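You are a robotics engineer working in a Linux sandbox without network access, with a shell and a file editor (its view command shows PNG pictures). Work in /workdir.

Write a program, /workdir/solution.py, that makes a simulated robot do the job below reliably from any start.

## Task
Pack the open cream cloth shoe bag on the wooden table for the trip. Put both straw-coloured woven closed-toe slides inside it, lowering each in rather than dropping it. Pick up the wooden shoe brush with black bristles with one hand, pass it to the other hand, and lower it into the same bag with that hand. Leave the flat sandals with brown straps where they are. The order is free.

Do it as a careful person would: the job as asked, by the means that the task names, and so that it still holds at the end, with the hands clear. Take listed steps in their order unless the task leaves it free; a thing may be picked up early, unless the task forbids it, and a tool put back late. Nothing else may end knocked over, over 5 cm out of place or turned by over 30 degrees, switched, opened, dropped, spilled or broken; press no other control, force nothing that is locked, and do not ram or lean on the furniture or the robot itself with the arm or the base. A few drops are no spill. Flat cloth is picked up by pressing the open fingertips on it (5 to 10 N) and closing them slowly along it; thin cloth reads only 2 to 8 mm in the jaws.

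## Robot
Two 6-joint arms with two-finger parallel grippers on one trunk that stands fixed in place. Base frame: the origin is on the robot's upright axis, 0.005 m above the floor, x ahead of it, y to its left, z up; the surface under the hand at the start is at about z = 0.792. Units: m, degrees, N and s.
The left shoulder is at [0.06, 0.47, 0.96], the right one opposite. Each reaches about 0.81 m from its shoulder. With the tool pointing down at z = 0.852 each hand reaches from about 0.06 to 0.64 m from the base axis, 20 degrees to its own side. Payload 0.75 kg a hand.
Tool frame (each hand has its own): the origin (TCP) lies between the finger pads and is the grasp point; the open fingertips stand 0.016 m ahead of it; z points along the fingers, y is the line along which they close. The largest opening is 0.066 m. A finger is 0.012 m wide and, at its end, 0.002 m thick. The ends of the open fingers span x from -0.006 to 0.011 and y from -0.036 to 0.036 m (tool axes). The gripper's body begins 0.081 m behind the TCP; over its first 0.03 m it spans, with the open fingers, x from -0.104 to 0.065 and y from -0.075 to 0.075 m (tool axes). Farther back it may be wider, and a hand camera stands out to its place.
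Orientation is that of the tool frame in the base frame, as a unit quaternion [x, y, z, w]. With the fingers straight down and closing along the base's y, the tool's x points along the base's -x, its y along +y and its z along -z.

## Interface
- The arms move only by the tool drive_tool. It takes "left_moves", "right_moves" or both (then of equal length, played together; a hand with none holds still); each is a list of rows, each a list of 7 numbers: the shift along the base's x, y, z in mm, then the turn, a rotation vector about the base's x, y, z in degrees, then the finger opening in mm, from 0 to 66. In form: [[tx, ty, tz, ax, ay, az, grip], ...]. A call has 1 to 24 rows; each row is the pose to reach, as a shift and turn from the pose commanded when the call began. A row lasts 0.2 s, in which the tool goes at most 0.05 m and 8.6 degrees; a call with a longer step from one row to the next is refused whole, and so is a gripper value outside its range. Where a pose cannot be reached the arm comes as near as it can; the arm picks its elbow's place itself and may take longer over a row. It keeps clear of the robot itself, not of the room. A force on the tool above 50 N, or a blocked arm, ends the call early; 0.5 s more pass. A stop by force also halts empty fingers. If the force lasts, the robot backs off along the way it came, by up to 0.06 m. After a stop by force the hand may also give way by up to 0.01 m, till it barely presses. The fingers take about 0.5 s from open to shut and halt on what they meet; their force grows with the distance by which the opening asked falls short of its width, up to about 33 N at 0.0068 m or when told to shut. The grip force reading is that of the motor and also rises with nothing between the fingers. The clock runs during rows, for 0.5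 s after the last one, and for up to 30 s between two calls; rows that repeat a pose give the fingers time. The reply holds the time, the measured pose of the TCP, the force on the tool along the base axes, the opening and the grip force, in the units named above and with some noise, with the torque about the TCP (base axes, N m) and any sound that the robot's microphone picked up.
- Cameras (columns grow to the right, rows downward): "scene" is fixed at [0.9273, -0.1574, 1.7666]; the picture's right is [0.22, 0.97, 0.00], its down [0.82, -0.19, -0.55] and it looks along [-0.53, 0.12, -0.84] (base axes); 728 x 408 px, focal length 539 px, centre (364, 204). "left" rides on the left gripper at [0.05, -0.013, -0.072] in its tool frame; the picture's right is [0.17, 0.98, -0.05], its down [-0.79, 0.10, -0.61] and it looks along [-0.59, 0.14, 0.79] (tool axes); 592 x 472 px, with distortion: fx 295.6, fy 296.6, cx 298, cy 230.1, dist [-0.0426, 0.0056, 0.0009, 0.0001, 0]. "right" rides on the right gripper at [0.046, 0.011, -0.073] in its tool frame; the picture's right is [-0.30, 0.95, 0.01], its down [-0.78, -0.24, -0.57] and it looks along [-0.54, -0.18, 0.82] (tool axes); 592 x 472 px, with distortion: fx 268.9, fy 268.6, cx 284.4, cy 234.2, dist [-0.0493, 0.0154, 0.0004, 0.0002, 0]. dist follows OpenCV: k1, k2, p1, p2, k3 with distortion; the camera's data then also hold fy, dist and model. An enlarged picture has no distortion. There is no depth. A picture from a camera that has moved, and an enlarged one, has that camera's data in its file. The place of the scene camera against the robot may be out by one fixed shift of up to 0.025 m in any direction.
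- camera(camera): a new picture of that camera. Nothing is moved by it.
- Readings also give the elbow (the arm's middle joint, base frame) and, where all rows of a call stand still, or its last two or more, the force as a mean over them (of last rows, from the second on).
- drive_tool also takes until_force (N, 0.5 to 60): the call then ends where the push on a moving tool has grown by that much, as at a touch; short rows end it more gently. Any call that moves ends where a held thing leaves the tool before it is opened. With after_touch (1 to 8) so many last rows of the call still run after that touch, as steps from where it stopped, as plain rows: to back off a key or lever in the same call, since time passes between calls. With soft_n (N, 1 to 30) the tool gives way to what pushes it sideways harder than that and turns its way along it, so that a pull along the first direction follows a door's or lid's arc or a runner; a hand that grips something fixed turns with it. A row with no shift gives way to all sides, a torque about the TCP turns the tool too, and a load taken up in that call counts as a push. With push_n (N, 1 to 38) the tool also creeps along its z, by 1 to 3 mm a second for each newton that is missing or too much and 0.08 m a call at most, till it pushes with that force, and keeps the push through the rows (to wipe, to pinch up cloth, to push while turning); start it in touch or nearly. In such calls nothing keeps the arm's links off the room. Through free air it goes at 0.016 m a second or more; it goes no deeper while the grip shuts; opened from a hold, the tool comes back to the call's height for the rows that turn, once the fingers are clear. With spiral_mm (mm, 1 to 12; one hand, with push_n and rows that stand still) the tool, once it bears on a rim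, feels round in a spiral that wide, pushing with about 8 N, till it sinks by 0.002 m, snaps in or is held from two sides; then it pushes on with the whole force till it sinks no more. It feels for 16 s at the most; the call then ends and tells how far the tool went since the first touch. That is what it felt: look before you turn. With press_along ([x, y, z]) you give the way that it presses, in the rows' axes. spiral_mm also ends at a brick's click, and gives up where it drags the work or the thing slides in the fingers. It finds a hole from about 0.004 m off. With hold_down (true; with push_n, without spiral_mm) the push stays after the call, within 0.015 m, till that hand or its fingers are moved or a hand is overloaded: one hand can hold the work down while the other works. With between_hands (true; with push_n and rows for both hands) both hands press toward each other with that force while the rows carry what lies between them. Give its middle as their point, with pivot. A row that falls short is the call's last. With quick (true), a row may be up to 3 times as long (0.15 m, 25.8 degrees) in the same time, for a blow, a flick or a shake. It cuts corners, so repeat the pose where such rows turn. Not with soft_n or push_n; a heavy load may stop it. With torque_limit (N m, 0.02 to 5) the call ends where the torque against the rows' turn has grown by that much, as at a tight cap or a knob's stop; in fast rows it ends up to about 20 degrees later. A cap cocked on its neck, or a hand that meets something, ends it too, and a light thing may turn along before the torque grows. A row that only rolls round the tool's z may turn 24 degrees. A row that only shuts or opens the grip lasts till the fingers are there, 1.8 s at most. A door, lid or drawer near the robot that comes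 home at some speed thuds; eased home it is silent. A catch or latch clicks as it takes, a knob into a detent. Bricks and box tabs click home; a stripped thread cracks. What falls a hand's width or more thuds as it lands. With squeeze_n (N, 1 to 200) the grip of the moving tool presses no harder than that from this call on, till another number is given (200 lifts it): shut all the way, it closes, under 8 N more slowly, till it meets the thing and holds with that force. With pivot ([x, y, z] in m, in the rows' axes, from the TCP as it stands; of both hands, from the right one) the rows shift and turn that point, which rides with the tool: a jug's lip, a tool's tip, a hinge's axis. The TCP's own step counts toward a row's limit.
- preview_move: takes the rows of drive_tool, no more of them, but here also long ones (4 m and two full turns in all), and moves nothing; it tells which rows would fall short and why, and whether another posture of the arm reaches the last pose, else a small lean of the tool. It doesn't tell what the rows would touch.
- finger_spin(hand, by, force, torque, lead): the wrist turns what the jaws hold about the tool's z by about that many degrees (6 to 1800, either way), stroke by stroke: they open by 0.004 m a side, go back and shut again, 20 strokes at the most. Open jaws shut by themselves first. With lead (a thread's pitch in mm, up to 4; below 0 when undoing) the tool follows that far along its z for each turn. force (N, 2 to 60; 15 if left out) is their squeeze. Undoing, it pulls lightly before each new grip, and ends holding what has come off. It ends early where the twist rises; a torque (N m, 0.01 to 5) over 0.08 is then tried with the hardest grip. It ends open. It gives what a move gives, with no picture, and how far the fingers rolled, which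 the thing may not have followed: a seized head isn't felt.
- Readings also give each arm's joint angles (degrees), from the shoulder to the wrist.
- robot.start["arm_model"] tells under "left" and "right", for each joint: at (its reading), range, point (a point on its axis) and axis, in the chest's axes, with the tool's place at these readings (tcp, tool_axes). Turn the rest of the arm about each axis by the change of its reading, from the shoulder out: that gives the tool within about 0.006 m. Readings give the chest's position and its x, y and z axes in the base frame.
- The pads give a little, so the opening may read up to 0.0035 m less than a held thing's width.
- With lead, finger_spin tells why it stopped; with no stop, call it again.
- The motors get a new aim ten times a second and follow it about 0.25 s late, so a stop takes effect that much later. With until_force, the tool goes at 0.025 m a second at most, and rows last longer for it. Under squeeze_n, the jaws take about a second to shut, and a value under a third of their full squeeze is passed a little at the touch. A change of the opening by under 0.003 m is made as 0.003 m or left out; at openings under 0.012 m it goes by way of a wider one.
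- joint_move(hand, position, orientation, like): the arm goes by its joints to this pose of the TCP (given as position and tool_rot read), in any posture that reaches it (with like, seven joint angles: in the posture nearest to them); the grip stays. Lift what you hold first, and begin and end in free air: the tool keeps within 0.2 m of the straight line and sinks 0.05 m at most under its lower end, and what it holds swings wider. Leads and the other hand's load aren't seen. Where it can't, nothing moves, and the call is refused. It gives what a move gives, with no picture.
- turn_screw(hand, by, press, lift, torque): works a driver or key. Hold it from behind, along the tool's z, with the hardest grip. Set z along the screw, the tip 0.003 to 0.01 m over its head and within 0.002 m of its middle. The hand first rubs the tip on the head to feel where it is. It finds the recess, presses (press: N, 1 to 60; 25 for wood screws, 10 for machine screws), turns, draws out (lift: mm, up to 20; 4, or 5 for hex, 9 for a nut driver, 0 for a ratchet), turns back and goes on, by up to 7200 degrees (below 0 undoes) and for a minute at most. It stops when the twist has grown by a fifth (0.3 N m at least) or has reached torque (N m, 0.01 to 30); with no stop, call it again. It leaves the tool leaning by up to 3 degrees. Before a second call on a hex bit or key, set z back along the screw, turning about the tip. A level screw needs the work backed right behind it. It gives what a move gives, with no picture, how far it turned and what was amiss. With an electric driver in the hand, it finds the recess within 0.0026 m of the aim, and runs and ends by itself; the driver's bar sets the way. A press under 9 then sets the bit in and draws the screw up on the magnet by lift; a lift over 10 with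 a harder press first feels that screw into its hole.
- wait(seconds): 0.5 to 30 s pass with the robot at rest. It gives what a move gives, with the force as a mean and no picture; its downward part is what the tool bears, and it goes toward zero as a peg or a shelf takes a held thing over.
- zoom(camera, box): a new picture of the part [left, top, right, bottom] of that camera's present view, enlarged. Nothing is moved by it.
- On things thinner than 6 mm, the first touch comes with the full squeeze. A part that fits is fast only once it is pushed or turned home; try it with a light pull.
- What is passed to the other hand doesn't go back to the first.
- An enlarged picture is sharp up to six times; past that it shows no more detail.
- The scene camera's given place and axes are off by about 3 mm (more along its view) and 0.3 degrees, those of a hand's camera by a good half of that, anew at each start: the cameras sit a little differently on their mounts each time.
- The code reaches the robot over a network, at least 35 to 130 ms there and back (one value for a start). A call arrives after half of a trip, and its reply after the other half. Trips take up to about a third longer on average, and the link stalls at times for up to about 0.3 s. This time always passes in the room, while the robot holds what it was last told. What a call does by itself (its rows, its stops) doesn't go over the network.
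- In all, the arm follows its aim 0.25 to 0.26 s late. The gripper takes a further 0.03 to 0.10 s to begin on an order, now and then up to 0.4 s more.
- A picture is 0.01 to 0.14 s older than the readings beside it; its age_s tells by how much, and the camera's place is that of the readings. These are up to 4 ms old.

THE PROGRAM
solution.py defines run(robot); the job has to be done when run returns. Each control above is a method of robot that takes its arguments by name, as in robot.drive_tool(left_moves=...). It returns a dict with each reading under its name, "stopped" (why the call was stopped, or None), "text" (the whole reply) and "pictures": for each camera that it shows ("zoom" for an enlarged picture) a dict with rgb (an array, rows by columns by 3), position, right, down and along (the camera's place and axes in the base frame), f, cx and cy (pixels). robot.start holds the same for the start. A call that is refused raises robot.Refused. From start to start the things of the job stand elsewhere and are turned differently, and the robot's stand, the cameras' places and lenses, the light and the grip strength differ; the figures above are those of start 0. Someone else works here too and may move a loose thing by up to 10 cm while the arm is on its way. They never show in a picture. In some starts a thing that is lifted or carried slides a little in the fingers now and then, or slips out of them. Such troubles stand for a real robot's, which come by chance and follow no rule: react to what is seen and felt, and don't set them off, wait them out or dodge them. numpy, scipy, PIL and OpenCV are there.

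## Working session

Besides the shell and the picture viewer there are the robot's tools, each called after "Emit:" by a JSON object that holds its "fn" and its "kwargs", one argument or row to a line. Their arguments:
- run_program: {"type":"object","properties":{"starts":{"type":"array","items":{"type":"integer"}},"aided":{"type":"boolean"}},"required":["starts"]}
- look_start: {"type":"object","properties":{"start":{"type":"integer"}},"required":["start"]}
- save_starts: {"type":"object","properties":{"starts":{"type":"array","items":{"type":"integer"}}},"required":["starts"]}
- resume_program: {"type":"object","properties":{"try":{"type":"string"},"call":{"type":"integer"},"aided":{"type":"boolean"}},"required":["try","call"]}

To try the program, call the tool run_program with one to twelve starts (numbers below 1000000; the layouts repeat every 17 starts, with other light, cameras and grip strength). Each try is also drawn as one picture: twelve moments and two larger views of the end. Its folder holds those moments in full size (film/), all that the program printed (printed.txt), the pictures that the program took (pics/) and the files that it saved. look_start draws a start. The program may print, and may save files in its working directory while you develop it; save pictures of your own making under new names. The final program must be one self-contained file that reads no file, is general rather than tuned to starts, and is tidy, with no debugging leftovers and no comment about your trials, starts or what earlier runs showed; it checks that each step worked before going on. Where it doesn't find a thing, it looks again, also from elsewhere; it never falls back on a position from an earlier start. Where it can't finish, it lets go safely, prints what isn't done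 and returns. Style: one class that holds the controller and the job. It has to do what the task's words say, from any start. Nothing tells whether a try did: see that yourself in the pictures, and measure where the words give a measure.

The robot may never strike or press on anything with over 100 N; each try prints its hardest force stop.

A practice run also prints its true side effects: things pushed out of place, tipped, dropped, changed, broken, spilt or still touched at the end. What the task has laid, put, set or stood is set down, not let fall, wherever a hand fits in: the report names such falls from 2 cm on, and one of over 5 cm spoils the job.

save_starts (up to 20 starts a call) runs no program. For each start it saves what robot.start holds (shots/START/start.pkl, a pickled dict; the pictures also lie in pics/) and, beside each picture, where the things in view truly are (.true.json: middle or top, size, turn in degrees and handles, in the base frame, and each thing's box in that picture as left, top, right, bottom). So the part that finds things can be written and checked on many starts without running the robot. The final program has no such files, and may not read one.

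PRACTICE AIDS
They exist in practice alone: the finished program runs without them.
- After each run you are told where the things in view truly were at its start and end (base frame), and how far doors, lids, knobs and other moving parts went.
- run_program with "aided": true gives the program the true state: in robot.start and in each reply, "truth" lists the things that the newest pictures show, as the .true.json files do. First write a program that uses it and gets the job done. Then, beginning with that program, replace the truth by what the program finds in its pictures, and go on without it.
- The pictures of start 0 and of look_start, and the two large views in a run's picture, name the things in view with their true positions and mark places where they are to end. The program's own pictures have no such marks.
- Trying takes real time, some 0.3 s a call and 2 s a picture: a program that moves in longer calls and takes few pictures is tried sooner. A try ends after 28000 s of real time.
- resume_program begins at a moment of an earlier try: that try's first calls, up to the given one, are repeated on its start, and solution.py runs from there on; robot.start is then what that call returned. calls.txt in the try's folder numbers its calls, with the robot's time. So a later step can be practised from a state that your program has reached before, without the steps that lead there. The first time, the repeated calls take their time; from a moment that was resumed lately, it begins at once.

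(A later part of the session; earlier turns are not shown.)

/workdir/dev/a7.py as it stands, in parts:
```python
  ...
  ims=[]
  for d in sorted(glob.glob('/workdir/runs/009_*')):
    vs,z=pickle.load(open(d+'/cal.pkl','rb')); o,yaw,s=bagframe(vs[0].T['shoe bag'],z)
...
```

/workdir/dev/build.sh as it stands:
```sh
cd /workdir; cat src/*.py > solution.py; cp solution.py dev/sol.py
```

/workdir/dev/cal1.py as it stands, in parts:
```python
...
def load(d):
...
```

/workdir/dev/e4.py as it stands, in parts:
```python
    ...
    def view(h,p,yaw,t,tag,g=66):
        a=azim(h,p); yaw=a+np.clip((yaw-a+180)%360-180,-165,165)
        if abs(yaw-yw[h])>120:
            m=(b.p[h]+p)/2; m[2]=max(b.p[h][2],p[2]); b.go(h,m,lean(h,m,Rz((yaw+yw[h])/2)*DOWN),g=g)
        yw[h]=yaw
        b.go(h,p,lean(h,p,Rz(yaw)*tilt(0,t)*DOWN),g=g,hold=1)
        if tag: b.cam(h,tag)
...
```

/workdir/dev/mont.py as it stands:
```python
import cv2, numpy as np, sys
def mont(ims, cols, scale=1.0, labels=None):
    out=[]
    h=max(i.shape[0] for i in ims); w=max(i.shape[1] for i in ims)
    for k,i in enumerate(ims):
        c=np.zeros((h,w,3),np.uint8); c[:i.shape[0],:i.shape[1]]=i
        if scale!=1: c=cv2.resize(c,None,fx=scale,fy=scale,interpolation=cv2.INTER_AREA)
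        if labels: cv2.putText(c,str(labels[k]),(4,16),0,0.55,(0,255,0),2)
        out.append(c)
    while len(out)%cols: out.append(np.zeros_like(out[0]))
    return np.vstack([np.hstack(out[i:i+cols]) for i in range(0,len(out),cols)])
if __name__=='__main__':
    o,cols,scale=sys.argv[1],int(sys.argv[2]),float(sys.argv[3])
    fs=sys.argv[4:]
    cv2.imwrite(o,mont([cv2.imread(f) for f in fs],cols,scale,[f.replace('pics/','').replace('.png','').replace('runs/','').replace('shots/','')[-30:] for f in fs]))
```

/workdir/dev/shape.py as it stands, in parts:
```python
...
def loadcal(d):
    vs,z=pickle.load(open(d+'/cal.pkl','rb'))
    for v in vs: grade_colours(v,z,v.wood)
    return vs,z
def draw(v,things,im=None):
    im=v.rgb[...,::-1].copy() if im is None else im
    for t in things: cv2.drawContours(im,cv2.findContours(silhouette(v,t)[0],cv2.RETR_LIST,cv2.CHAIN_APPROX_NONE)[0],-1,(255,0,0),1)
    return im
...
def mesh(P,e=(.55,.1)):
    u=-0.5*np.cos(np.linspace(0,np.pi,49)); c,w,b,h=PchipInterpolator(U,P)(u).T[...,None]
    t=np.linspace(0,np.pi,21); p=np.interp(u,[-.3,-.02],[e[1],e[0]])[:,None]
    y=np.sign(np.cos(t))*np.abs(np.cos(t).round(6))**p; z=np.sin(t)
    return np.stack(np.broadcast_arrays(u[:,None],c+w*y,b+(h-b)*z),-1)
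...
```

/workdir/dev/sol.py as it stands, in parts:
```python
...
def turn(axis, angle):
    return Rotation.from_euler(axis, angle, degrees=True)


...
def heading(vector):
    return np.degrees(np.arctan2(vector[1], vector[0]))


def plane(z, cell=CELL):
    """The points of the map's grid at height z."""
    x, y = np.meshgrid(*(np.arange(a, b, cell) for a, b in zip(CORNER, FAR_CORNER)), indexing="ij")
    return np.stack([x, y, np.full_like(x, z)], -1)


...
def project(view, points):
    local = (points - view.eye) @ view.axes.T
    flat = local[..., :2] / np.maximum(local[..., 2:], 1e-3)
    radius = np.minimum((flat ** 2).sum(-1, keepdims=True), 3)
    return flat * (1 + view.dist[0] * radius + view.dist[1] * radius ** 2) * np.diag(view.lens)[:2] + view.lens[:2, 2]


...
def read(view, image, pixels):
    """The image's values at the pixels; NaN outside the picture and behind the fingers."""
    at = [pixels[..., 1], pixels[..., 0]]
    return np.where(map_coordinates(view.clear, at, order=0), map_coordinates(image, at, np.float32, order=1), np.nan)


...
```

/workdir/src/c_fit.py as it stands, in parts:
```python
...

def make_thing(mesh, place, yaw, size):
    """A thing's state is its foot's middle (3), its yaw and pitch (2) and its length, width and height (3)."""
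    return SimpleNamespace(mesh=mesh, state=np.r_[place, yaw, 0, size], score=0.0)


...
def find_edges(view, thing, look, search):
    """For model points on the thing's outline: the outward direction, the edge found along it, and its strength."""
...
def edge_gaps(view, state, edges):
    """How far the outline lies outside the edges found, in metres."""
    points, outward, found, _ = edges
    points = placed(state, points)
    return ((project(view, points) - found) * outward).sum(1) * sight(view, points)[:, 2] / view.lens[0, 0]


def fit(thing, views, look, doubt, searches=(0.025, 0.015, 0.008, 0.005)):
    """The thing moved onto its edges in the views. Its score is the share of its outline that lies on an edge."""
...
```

View /tmp/a.jpg

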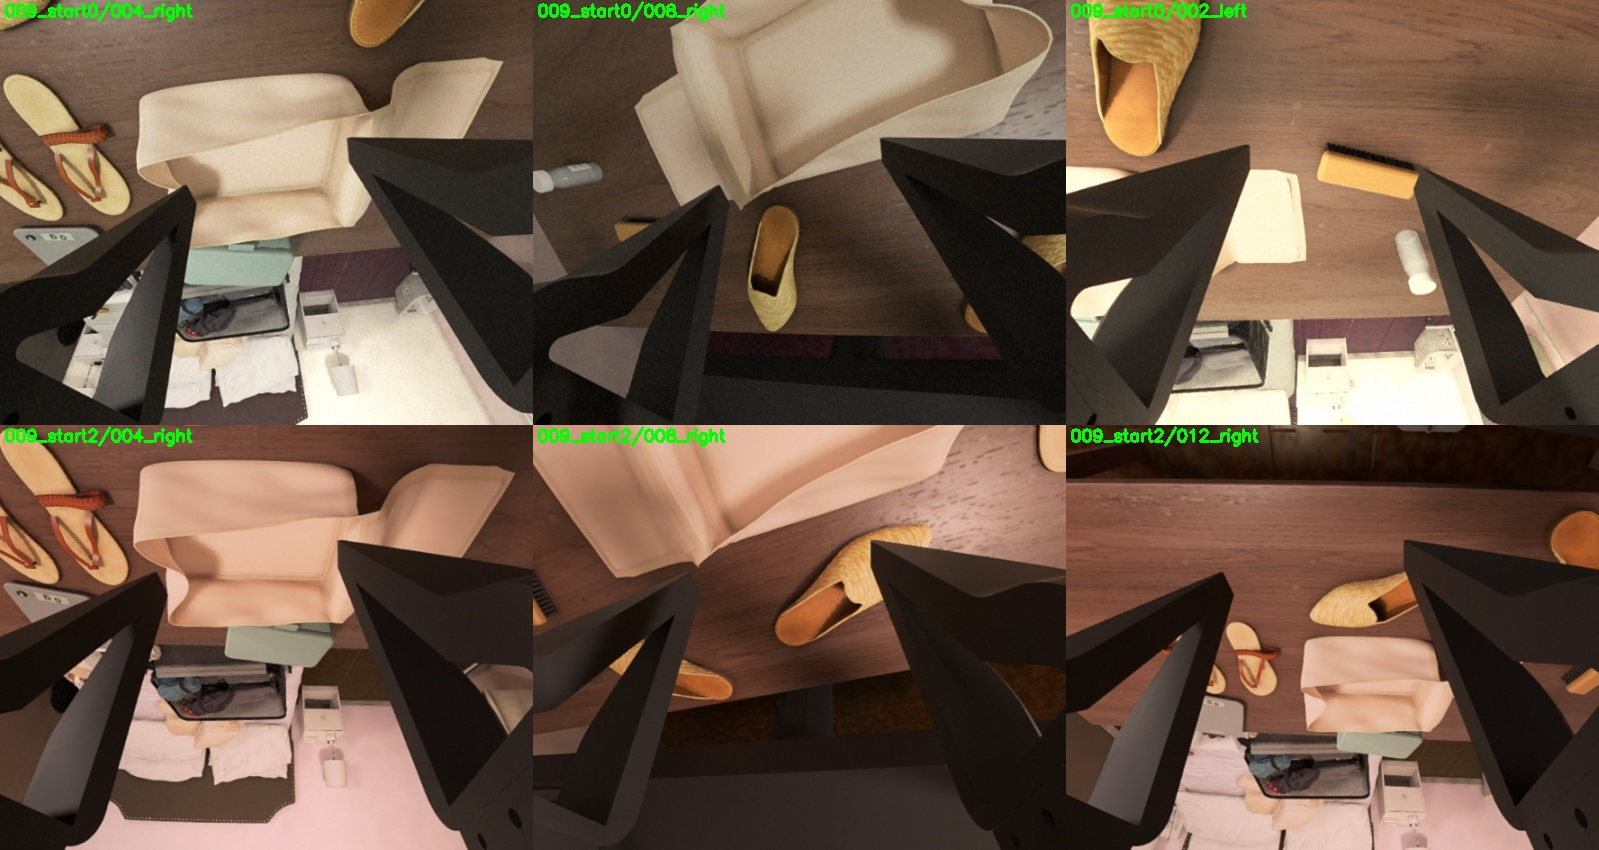

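```bash
cd /workdir/dev && cat > d1.py <<'EOF'
from shape import *
import warnings; warnings.simplefilter('ignore')
rows=[]
for d in sorted(glob.glob('/workdir/runs/009_*'))[int(sys.argv[1]):int(sys.argv[2])]:
    vs,z=loadcal(d)
    V=[v for v in vs if v.tag in('survey','scene')]
    def top(f,h,agg=np.nanmedian):
        P=plane(z+h); return agg([read(v,f(v),project(v,P)) for v in V],0)
    rgb=np.stack([top(lambda v:v.rgb[...,k].astype(np.float32),.02) for k in(2,1,0)],-1)
    g=lambda a,lo,hi: np.repeat(np.nan_to_num(np.clip((a-lo)/(hi-lo),0,1)*255)[...,None],3,-1)
    rows+=[x.astype(np.uint8)[:170] for x in(np.nan_to_num(rgb),g(top(lambda v:v.gold,.02),-.2,.6),g(top(lambda v:v.red,.015),-.3,.4),g(top(lambda v:v.light,.0,np.nanmin),-.3,1.0))]
cv2.imwrite('/tmp/a.jpg',mont(rows,4,1.2))
EOF
python d1.py 0 6
```

```text
(no output)
```

View /tmp/a.jpg

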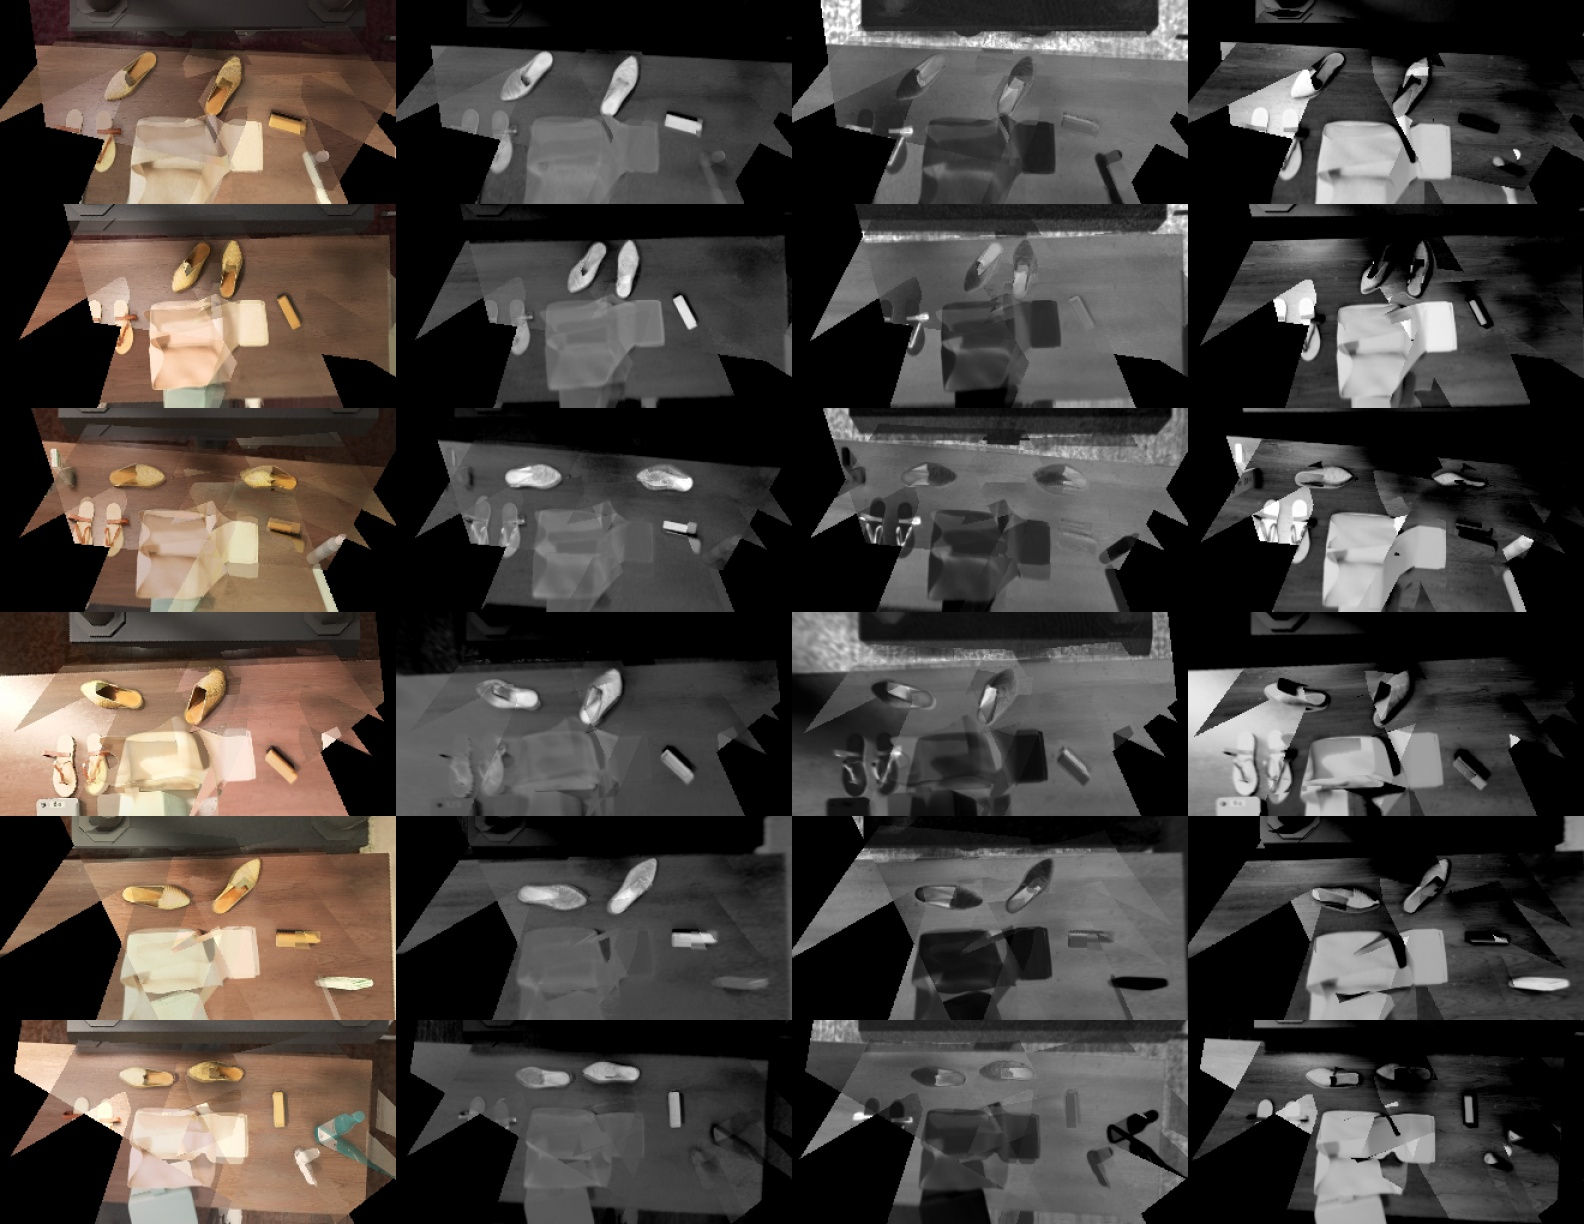

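```bash
cd /workdir/dev && cat > d2.py <<'EOF'
from shape import *
for d in sorted(glob.glob('/workdir/runs/00[89]_*')):
    vs,z=pickle.load(open(d+'/cal.pkl','rb')); T=vs[0].T; t=T['shoe bag']; c=np.array(t['corners']); yaw=heading(c[1]-c[0]+c[2]-c[3]); s=z/.8
    print(d[-7:],round(s,3),round(yaw,1),(turn('z',-yaw).apply(c-[*t['centre'][:2],z])/s).round(3).tolist(),(np.array(T['left woven slide']['size'])/s).round(3),(np.array(T['shoe brush']['size'])/s).round(3))
print(t, T['shoe brush']); print([ (v.name,v.tag) for v in pickle.load(open('/workdir/runs/008_start3/cal.pkl','rb'))[0]])
EOF
python d2.py; cd ..; python dev/mont.py /tmp/a.jpg 3 0.9 runs/009_start0/pics/019_zoom.png runs/009_start0/pics/037_left.png runs/009_start0/pics/039_left.png $(ls runs/009_start11/pics/*zoom.png | tail -1) $(ls runs/009_start11/pics/*left.png | tail -2)
```

```text
_start3 0.989 87.6 [[-0.248, -0.104, 0.079], [0.294, -0.105, 0.004], [0.279, 0.109, 0.004], [-0.245, 0.108, 0.018]] [0.264 0.088 0.068] [0.157 0.047 0.045]
_start4 1.006 89.7 [[-0.246, -0.103, 0.076], [0.293, -0.105, 0.0], [0.278, 0.109, 0.0], [-0.243, 0.107, 0.014]] [0.259 0.096 0.064] [0.153 0.046 0.044]
_start5 1.014 86.4 [[-0.246, -0.104, 0.079], [0.294, -0.105, 0.004], [0.279, 0.109, 0.003], [-0.244, 0.107, 0.018]] [0.285 0.091 0.06 ] [0.159 0.047 0.045]
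_start7 0.901 91.2 [[-0.248, -0.105, 0.074], [0.293, -0.106, -0.001], [0.28, 0.107, -0.001], [-0.244, 0.106, 0.012]] [0.266 0.097 0.069] [0.149 0.044 0.042]
_start0 0.99 87.4 [[-0.246, -0.102, 0.075], [0.293, -0.104, -0.0], [0.277, 0.109, -0.0], [-0.244, 0.107, 0.013]] [0.279 0.096 0.061] [0.149 0.044 0.042]
_start1 0.926 91.8 [[-0.242, -0.102, 0.071], [0.286, -0.103, -0.002], [0.272, 0.105, -0.002], [-0.239, 0.104, 0.01]] [0.262 0.087 0.068] [0.146 0.044 0.042]
start10 0.919 85.9 [[-0.244, -0.103, 0.075], [0.288, -0.104, 0.001], [0.274, 0.107, 0.001], [-0.241, 0.106, 0.014]] [0.254 0.093 0.06 ] [0.144 0.044 0.041]
start11 1.014 92.2 [[-0.241, -0.101, 0.07], [0.287, -0.103, -0.003], [0.272, 0.106, -0.003], [-0.238, 0.105, 0.01]] [0.258 0.094 0.06 ] [0.143 0.042 0.04 ]
start12 0.998 92.1 [[-0.246, -0.103, 0.076], [0.293, -0.105, 0.001], [0.278, 0.108, 0.001], [-0.244, 0.106, 0.015]] [0.282 0.089 0.066] [0.158 0.047 0.045]
start13 0.882 87.4 [[-0.245, -0.104, 0.076], [0.291, -0.105, 0.002], [0.278, 0.107, 0.002], [-0.242, 0.107, 0.014]] [0.261 0.087 0.064] [0.158 0.048 0.045]
start15 0.983 83.6 [[-0.244, -0.102, 0.075], [0.289, -0.104, 0.002], [0.275, 0.107, 0.001], [-0.24, 0.105, 0.014]] [0.269 0.091 0.067] [0.139 0.042 0.04 ]
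start16 0.999 94.8 [[-0.245, -0.103, 0.077], [0.292, -0.105, 0.002], [0.276, 0.107, 0.002], [-0.242, 0.106, 0.016]] [0.266 0.089 0.066] [0.154 0.046 0.044]
_start2 0.899 95.4 [[-0.243, -0.103, 0.074], [0.287, -0.104, 0.001], [0.274, 0.106, -0.0], [-0.239, 0.105, 0.012]] [0.285 0.097 0.061] [0.157 0.047 0.044]
_start6 1.017 85.6 [[-0.241, -0.103, 0.075], [0.288, -0.104, 0.0], [0.274, 0.106, 0.0], [-0.24, 0.105, 0.014]] [0.279 0.091 0.059] [0.138 0.041 0.039]
_start8 1.004 95.8 [[-0.248, -0.104, 0.078], [0.295, -0.105, 0.002], [0.28, 0.109, 0.002], [-0.244, 0.108, 0.016]] [0.275 0.098 0.062] [0.15  0.045 0.043]
_start9 0.989 95.1 [[-0.245, -0.103, 0.073], [0.29, -0.105, -0.002], [0.276, 0.107, -0.002], [-0.242, 0.106, 0.012]] [0.29  0.087 0.063] [0.14  0.042 0.04 ]
{'name': 'shoe bag', 'centre': [0.695, -0.122, 0.825], 'corners': [[0.818, -0.354, 0.864], [0.773, 0.173, 0.79], [0.565, 0.141, 0.79], [0.612, -0.37, 0.803]], 'top_z': 0.908} {'name': 'shoe brush', 'centre': [0.657, 0.212, 0.809], 'size': [0.139, 0.042, 0.04], 'yaw': 26.0, 'tilt': 0, 'foot_top_z': [0.789, 0.829]}
[('scene', ''), ('right', ''), ('left', ''), ('left', 'survey'), ('left', 'survey'), ('right', 'survey'), ('right', 'survey'), ('right', 'bag'), ('right', 'bag'), ('right', 'bag'), ('scene', 'scene'), ('zoom', 'zoom left woven slide'), ('zoom', 'zoom right woven slide'), ('zoom', 'zoom shoe brush'), ('right', 'hover left woven slide'), ('right', 'hover left woven slide'), ('left', 'hover right woven slide'), ('left', 'hover right woven slide'), ('left', 'hover shoe brush'), ('left', 'hover shoe brush')]
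```

View /tmp/a.jpg

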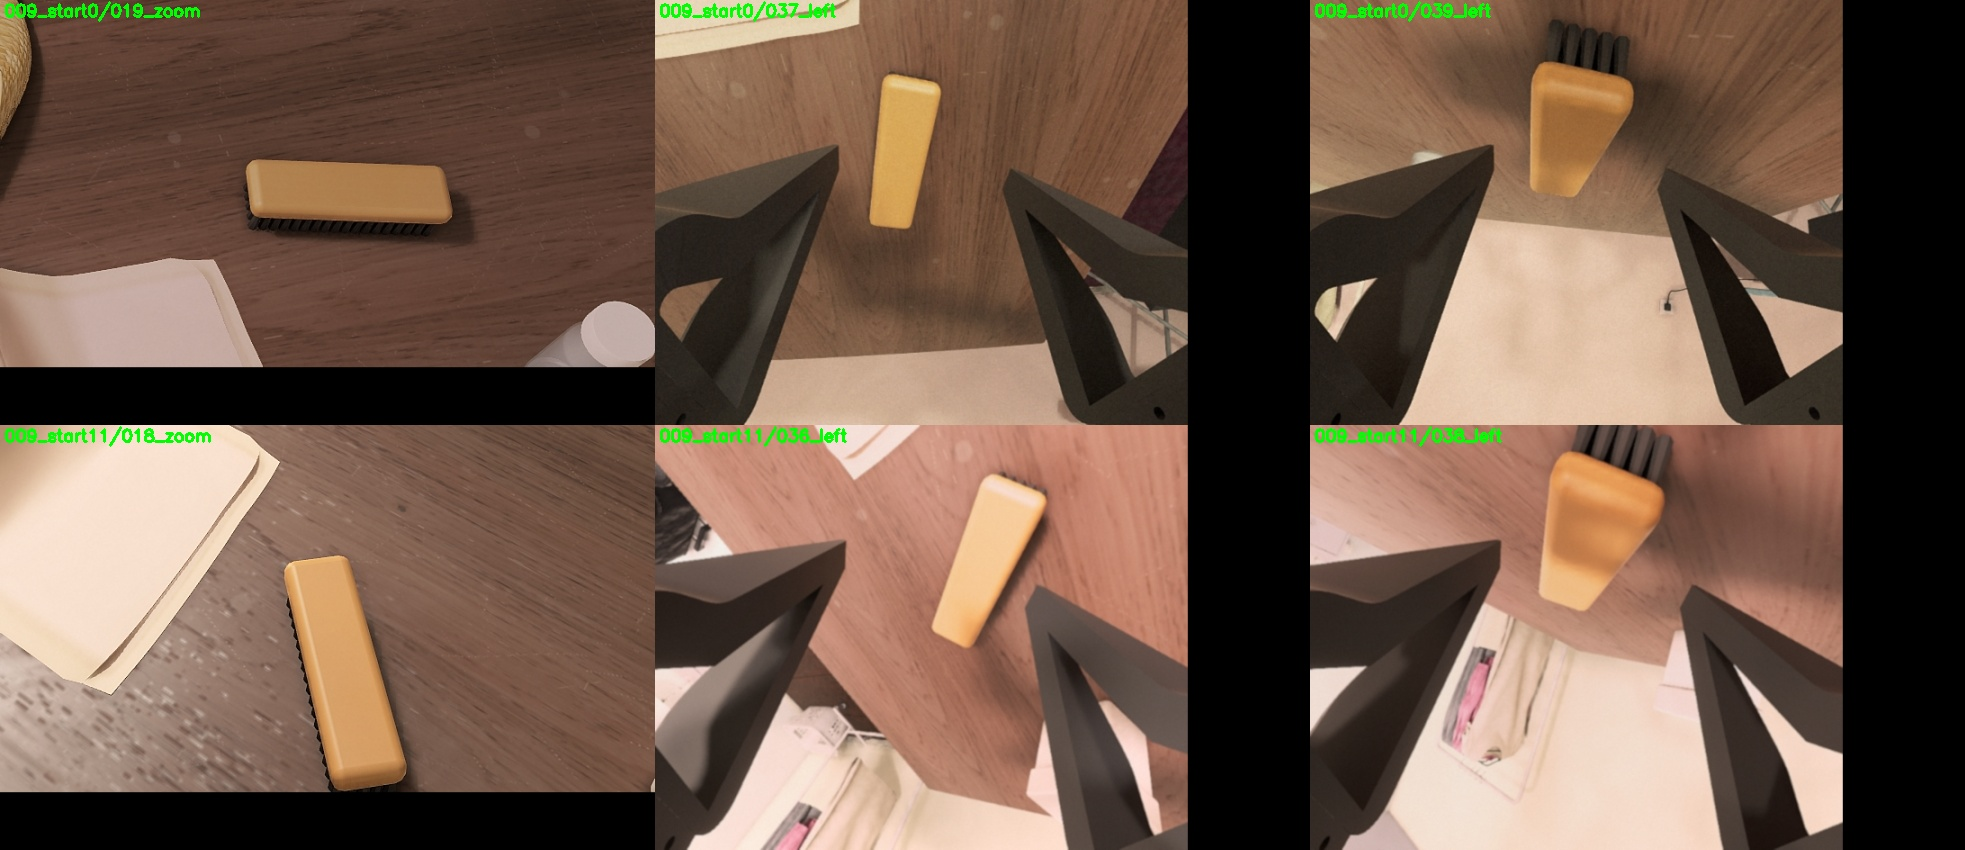

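```bash
cd /workdir && python - <<'EOF'
p='src/c_fit.py'; s=open(p).read()
s=s.replace('''def make_thing(''','''def loft(profile):
    """A unit model as rings of points, from its cross-sections."""
    profile = np.array(profile)
    x = np.interp(np.linspace(0, len(profile) - 1, 49), range(len(profile)), profile[:, 0])
    middle, half, low, high, square, slope = PchipInterpolator(profile[:, 0], profile[:, 1:])(x).T[..., None]
    y, z = np.cos(np.linspace(0, np.pi, 21)), np.abs(np.sin(np.linspace(0, np.pi, 21)))
    radius = (np.abs(y) ** square + z ** square) ** (-1 / square)
    y, z = y * radius, z * radius
    return np.stack(np.broadcast_arrays(x[:, None], middle + half * y, low + (high + slope * y - low) * z), -1)


def make_thing(''')
s+='''def cream(view):
    return np.clip(0.3 * view.light - view.red, 0, 0.45)


'''
open(p,'w').write(s)
EOF
sh dev/build.sh; cd dev; cat > learn.py <<'EOF'
from shape import *
import sys
kind=sys.argv[1]
PR=dict(slide=[[-.5,-.01,.087,.183,.247,10,0],[-.48,-.011,.206,.177,.24,10,0],[-.44,-.011,.301,.177,.232,10,0],[-.38,-.011,.358,.175,.253,10,0],[-.25,-.002,.374,.196,.515,10,0],[-.12,.021,.379,.166,.785,6,0],[-.02,.024,.421,.103,.92,3,0],[.1,.01,.5,.095,.759,3,0],[.22,-.014,.507,.1,.565,3,0],[.33,-.032,.393,.11,.443,3,0],[.42,-.057,.255,.127,.385,3,0],[.48,-.065,.118,.132,.31,3,0],[.5,-.064,.033,.129,.228,3,0]],
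 brush=[[-.5,0,.38,.6,.87,5,0],[-.48,0,.48,.55,.97,5,0],[-.42,0,.5,.55,1,5,0],[-.15,0,.5,.55,1,5,0],[.15,0,.5,.55,1,5,0],[.42,0,.5,.55,1,5,0],[.48,0,.48,.55,.97,5,0],[.5,0,.38,.6,.87,5,0]],
 bag=[[-.52,0,.48,.1,.85,8,.1],[-.42,0,.52,.08,.88,8,.1],[-.15,0,.54,.08,.88,8,.1],[.15,0,.54,.08,.92,8,.1],[.42,0,.52,.08,1.0,10,.1],[.52,0,.5,.2,1.1,10,.05],[.58,0,.5,.9,1.1,10,0],[.72,0,.5,.4,.6,10,0],[.88,0,.5,.02,.1,10,0],[1.08,0,.5,.02,.05,10,0],[1.26,0,.5,.02,.04,10,0]])
P0=np.array(PR[kind],float); D=[]
lk=cream if kind=='bag' else straw
for d in sorted(glob.glob('/workdir/runs/00[89]_*')):
    vs,z=loadcal(d); T=[v for v in vs if v.name=='scene'][-1].T
    for n,sg in dict(slide=(('left woven slide',1),('right woven slide',-1)),brush=(('shoe brush',1),),bag=(('shoe bag',1),))[kind]:
        t=T[n]
        V=[v for v in vs if (v.tag.endswith(n) or v.tag=='survey' or (kind=='bag' and v.tag in('bag','scene'))) and getattr(v,'ok',v.name in('zoom','scene')) and n in v.T and np.allclose(v.T[n]['centre'],t['centre'],atol=.003)]
        V=[SimpleNamespace(rgb=v.rgb,lens=v.lens,dist=v.dist,eye=v.eye,axes=v.axes,clear=v.clear,S=lk(v).astype(np.float16),tag=v.tag) for v in V]
        if kind=='bag':
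            c=np.array(t['corners']); yaw=heading(c[1]-c[0]+c[2]-c[3]); s=np.linalg.norm((c[1]-c[0])[:2])/.537
            th=make_thing(None,np.r_[t['centre'][:2],z]+turn('z',yaw).apply([-.092*s,0,0]),yaw,np.array([.3,.21,.1])*s)
        else: th=make_thing(None,[*t['centre'][:2],z],t['yaw'],t['size'])
        D.append([th,sg,V,th.state.copy()])
P=P0.copy(); look=lambda v:v.S.astype(np.float32)
free=dict(slide=[1,1,1,1,20,0],brush=[0,1,1,1,20,0],bag=[1,1,2,2,30,2])[kind]
def build(x):
    Q=P0.copy(); Q[:,1:]+=x[2:].reshape(-1,6)*free; Q[0,0]+=x[0]*.3; Q[-1,0]+=x[1]*.3; Q[:,5]=np.clip(Q[:,5],1.5,30); return Q
x=np.zeros(P0[:,1:].size+2)
for it,s in enumerate((.015,.012,.008,.006,.005,.005)):
    M=loft(P); E=[]
    for k in D:
        k[0].mesh=M*[1,k[1],1]; k[0]=fit(k[0],k[2],look,[.002,.002,0,.5,0,0,0,0],[s]) if it>2 else k[0]
        for v in k[2]:
            ed=find_edges(v,k[0],look(v),s); F=k[0].mesh.reshape(-1,3)
            if len(ed[0]): E.append((k,v,ed,((ed[0][:,None]-F)**2).sum(-1).argmin(1)))
    def res(x):
        F=loft(build(x)).reshape(-1,3)
        r=np.concatenate([edge_gaps(v,k[0].state,(F[i]*[1,k[1],1],)+ed[1:])*(ed[3]>.06) for k,v,ed,i in E])*4/s
        return np.r_[r/(1+r*r)**.33,x*40,np.diff(x[2:].reshape(-1,6),2,axis=0).ravel()*60]
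    x=least_squares(res,x,max_nfev=4).x; P=build(x)
    print(it,res(x).std()*s/4,np.mean([k[0].score for k in D]))
np.set_printoptions(suppress=True); print(P.round(3)); pickle.dump(P,open(kind+'2.pkl','wb'))
dd=np.array([np.r_[turn('z',-k[3][3]).apply(k[0].state[:3]-k[3][:3])[:2]*1000*[1,k[1]],(k[0].state[3]-k[3][3])*k[1]] for k in D]); print(dd.mean(0),dd.std(0))
cv2.imwrite(f'/tmp/{kind}.jpg',mont([draw(v,[k[0]])[:400,:600] for k in D[4::7] for v in k[2][-6:]][:12],4,0.75))
EOF
(python learn.py slide > /tmp/s.txt; python learn.py brush >/tmp/br.txt) & python learn.py bag; wait; cat /tmp/s.txt /tmp/br.txt
```

```text
0 0.0026267566658002388 0.0
1 0.0023008755616715634 0.0
2 0.0017105480239667402 0.0
3 0.0012202732025285773 0.6387523
4 0.0010713380941941937 0.63242495
5 0.0010778855255706913 0.6397989
[[-0.503 -0.041  0.504  0.078  1.005  2.767 -0.08 ]
 [-0.42  -0.02   0.544  0.056  1.016  2.743 -0.226]
 [-0.15  -0.008  0.544 -0.006  1.009  3.075 -0.267]
 [ 0.15  -0.002  0.532 -0.02   1.111  5.141 -0.223]
 [ 0.42   0.006  0.513  0.069  1.225  9.37   0.002]
 [ 0.52  -0.021  0.469  0.146  1.25  10.282  0.024]
 [ 0.58   0.009  0.486  0.655  1.099  9.717  0.024]
 [ 0.72   0.014  0.529  0.194  0.379  9.43   0.076]
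 [ 0.88   0.002  0.548  0.006 -0.037  9.414  0.04 ]
 [ 1.08   0.002  0.55   0.009  0.009  9.268  0.013]
 [ 1.265 -0.004  0.493 -0.037  0.036  8.714 -0.067]]
[-0.9176119   0.16399293  0.0486916 ] [2.07784495 2.57881148 0.25337241]
0 0.001884188696628018 0.0
1 0.0016880146636497329 0.0
2 0.0013881953672494902 0.0
3 0.0007130474442381282 0.9407783
4 0.0006324083454829617 0.9346001
5 0.0006310922434064099 0.9349712
[[-0.504 -0.008  0.073  0.189  0.234 10.047  0.   ]
 [-0.48  -0.009  0.209  0.178  0.256 10.067  0.   ]
 [-0.44  -0.009  0.302  0.176  0.257 10.066  0.   ]
 [-0.38  -0.009  0.358  0.171  0.289 10.037  0.   ]
 [-0.25  -0.001  0.371  0.19   0.519  9.942  0.   ]
 [-0.12   0.024  0.37   0.138  0.747  6.164  0.   ]
 [-0.02   0.026  0.419  0.085  0.893  3.427  0.   ]
 [ 0.1    0.009  0.495  0.083  0.755  3.424  0.   ]
 [ 0.22  -0.014  0.503  0.091  0.59   2.869  0.   ]
 [ 0.33  -0.034  0.39   0.107  0.483  2.671  0.   ]
 [ 0.42  -0.059  0.254  0.127  0.411  2.701  0.   ]
 [ 0.48  -0.067  0.119  0.136  0.319  2.679  0.   ]
 [ 0.497 -0.068  0.056  0.129  0.223  2.765  0.   ]]
[ 0.00742666 -0.03760369  0.04948289] [1.97967482 2.22041289 0.38086217]
0 0.0019437369603055115 0.0
1 0.001751135357726291 0.0
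2 0.0014654606051580463 0.0
3 0.0005950834808116048 0.9941089
4 0.0005256338154732407 0.9952082
5 0.0005229918987256915 0.9952709
[[-0.498  0.     0.35   0.667  0.862  5.276  0.   ]
 [-0.48   0.     0.464  0.66   0.972  5.289  0.   ]
 [-0.42   0.     0.505  0.673  1.01   5.109  0.   ]
 [-0.15   0.     0.506  0.681  1.009  4.965  0.   ]
 [ 0.15   0.     0.505  0.68   1.009  5.014  0.   ]
 [ 0.42   0.     0.505  0.67   1.01   5.205  0.   ]
 [ 0.48   0.     0.471  0.656  0.976  5.384  0.   ]
 [ 0.501  0.     0.363  0.67   0.878  5.345  0.   ]]
[ 0.12434955 -0.11202547  0.07480552] [2.4430481  2.41495036 0.42789869]
```

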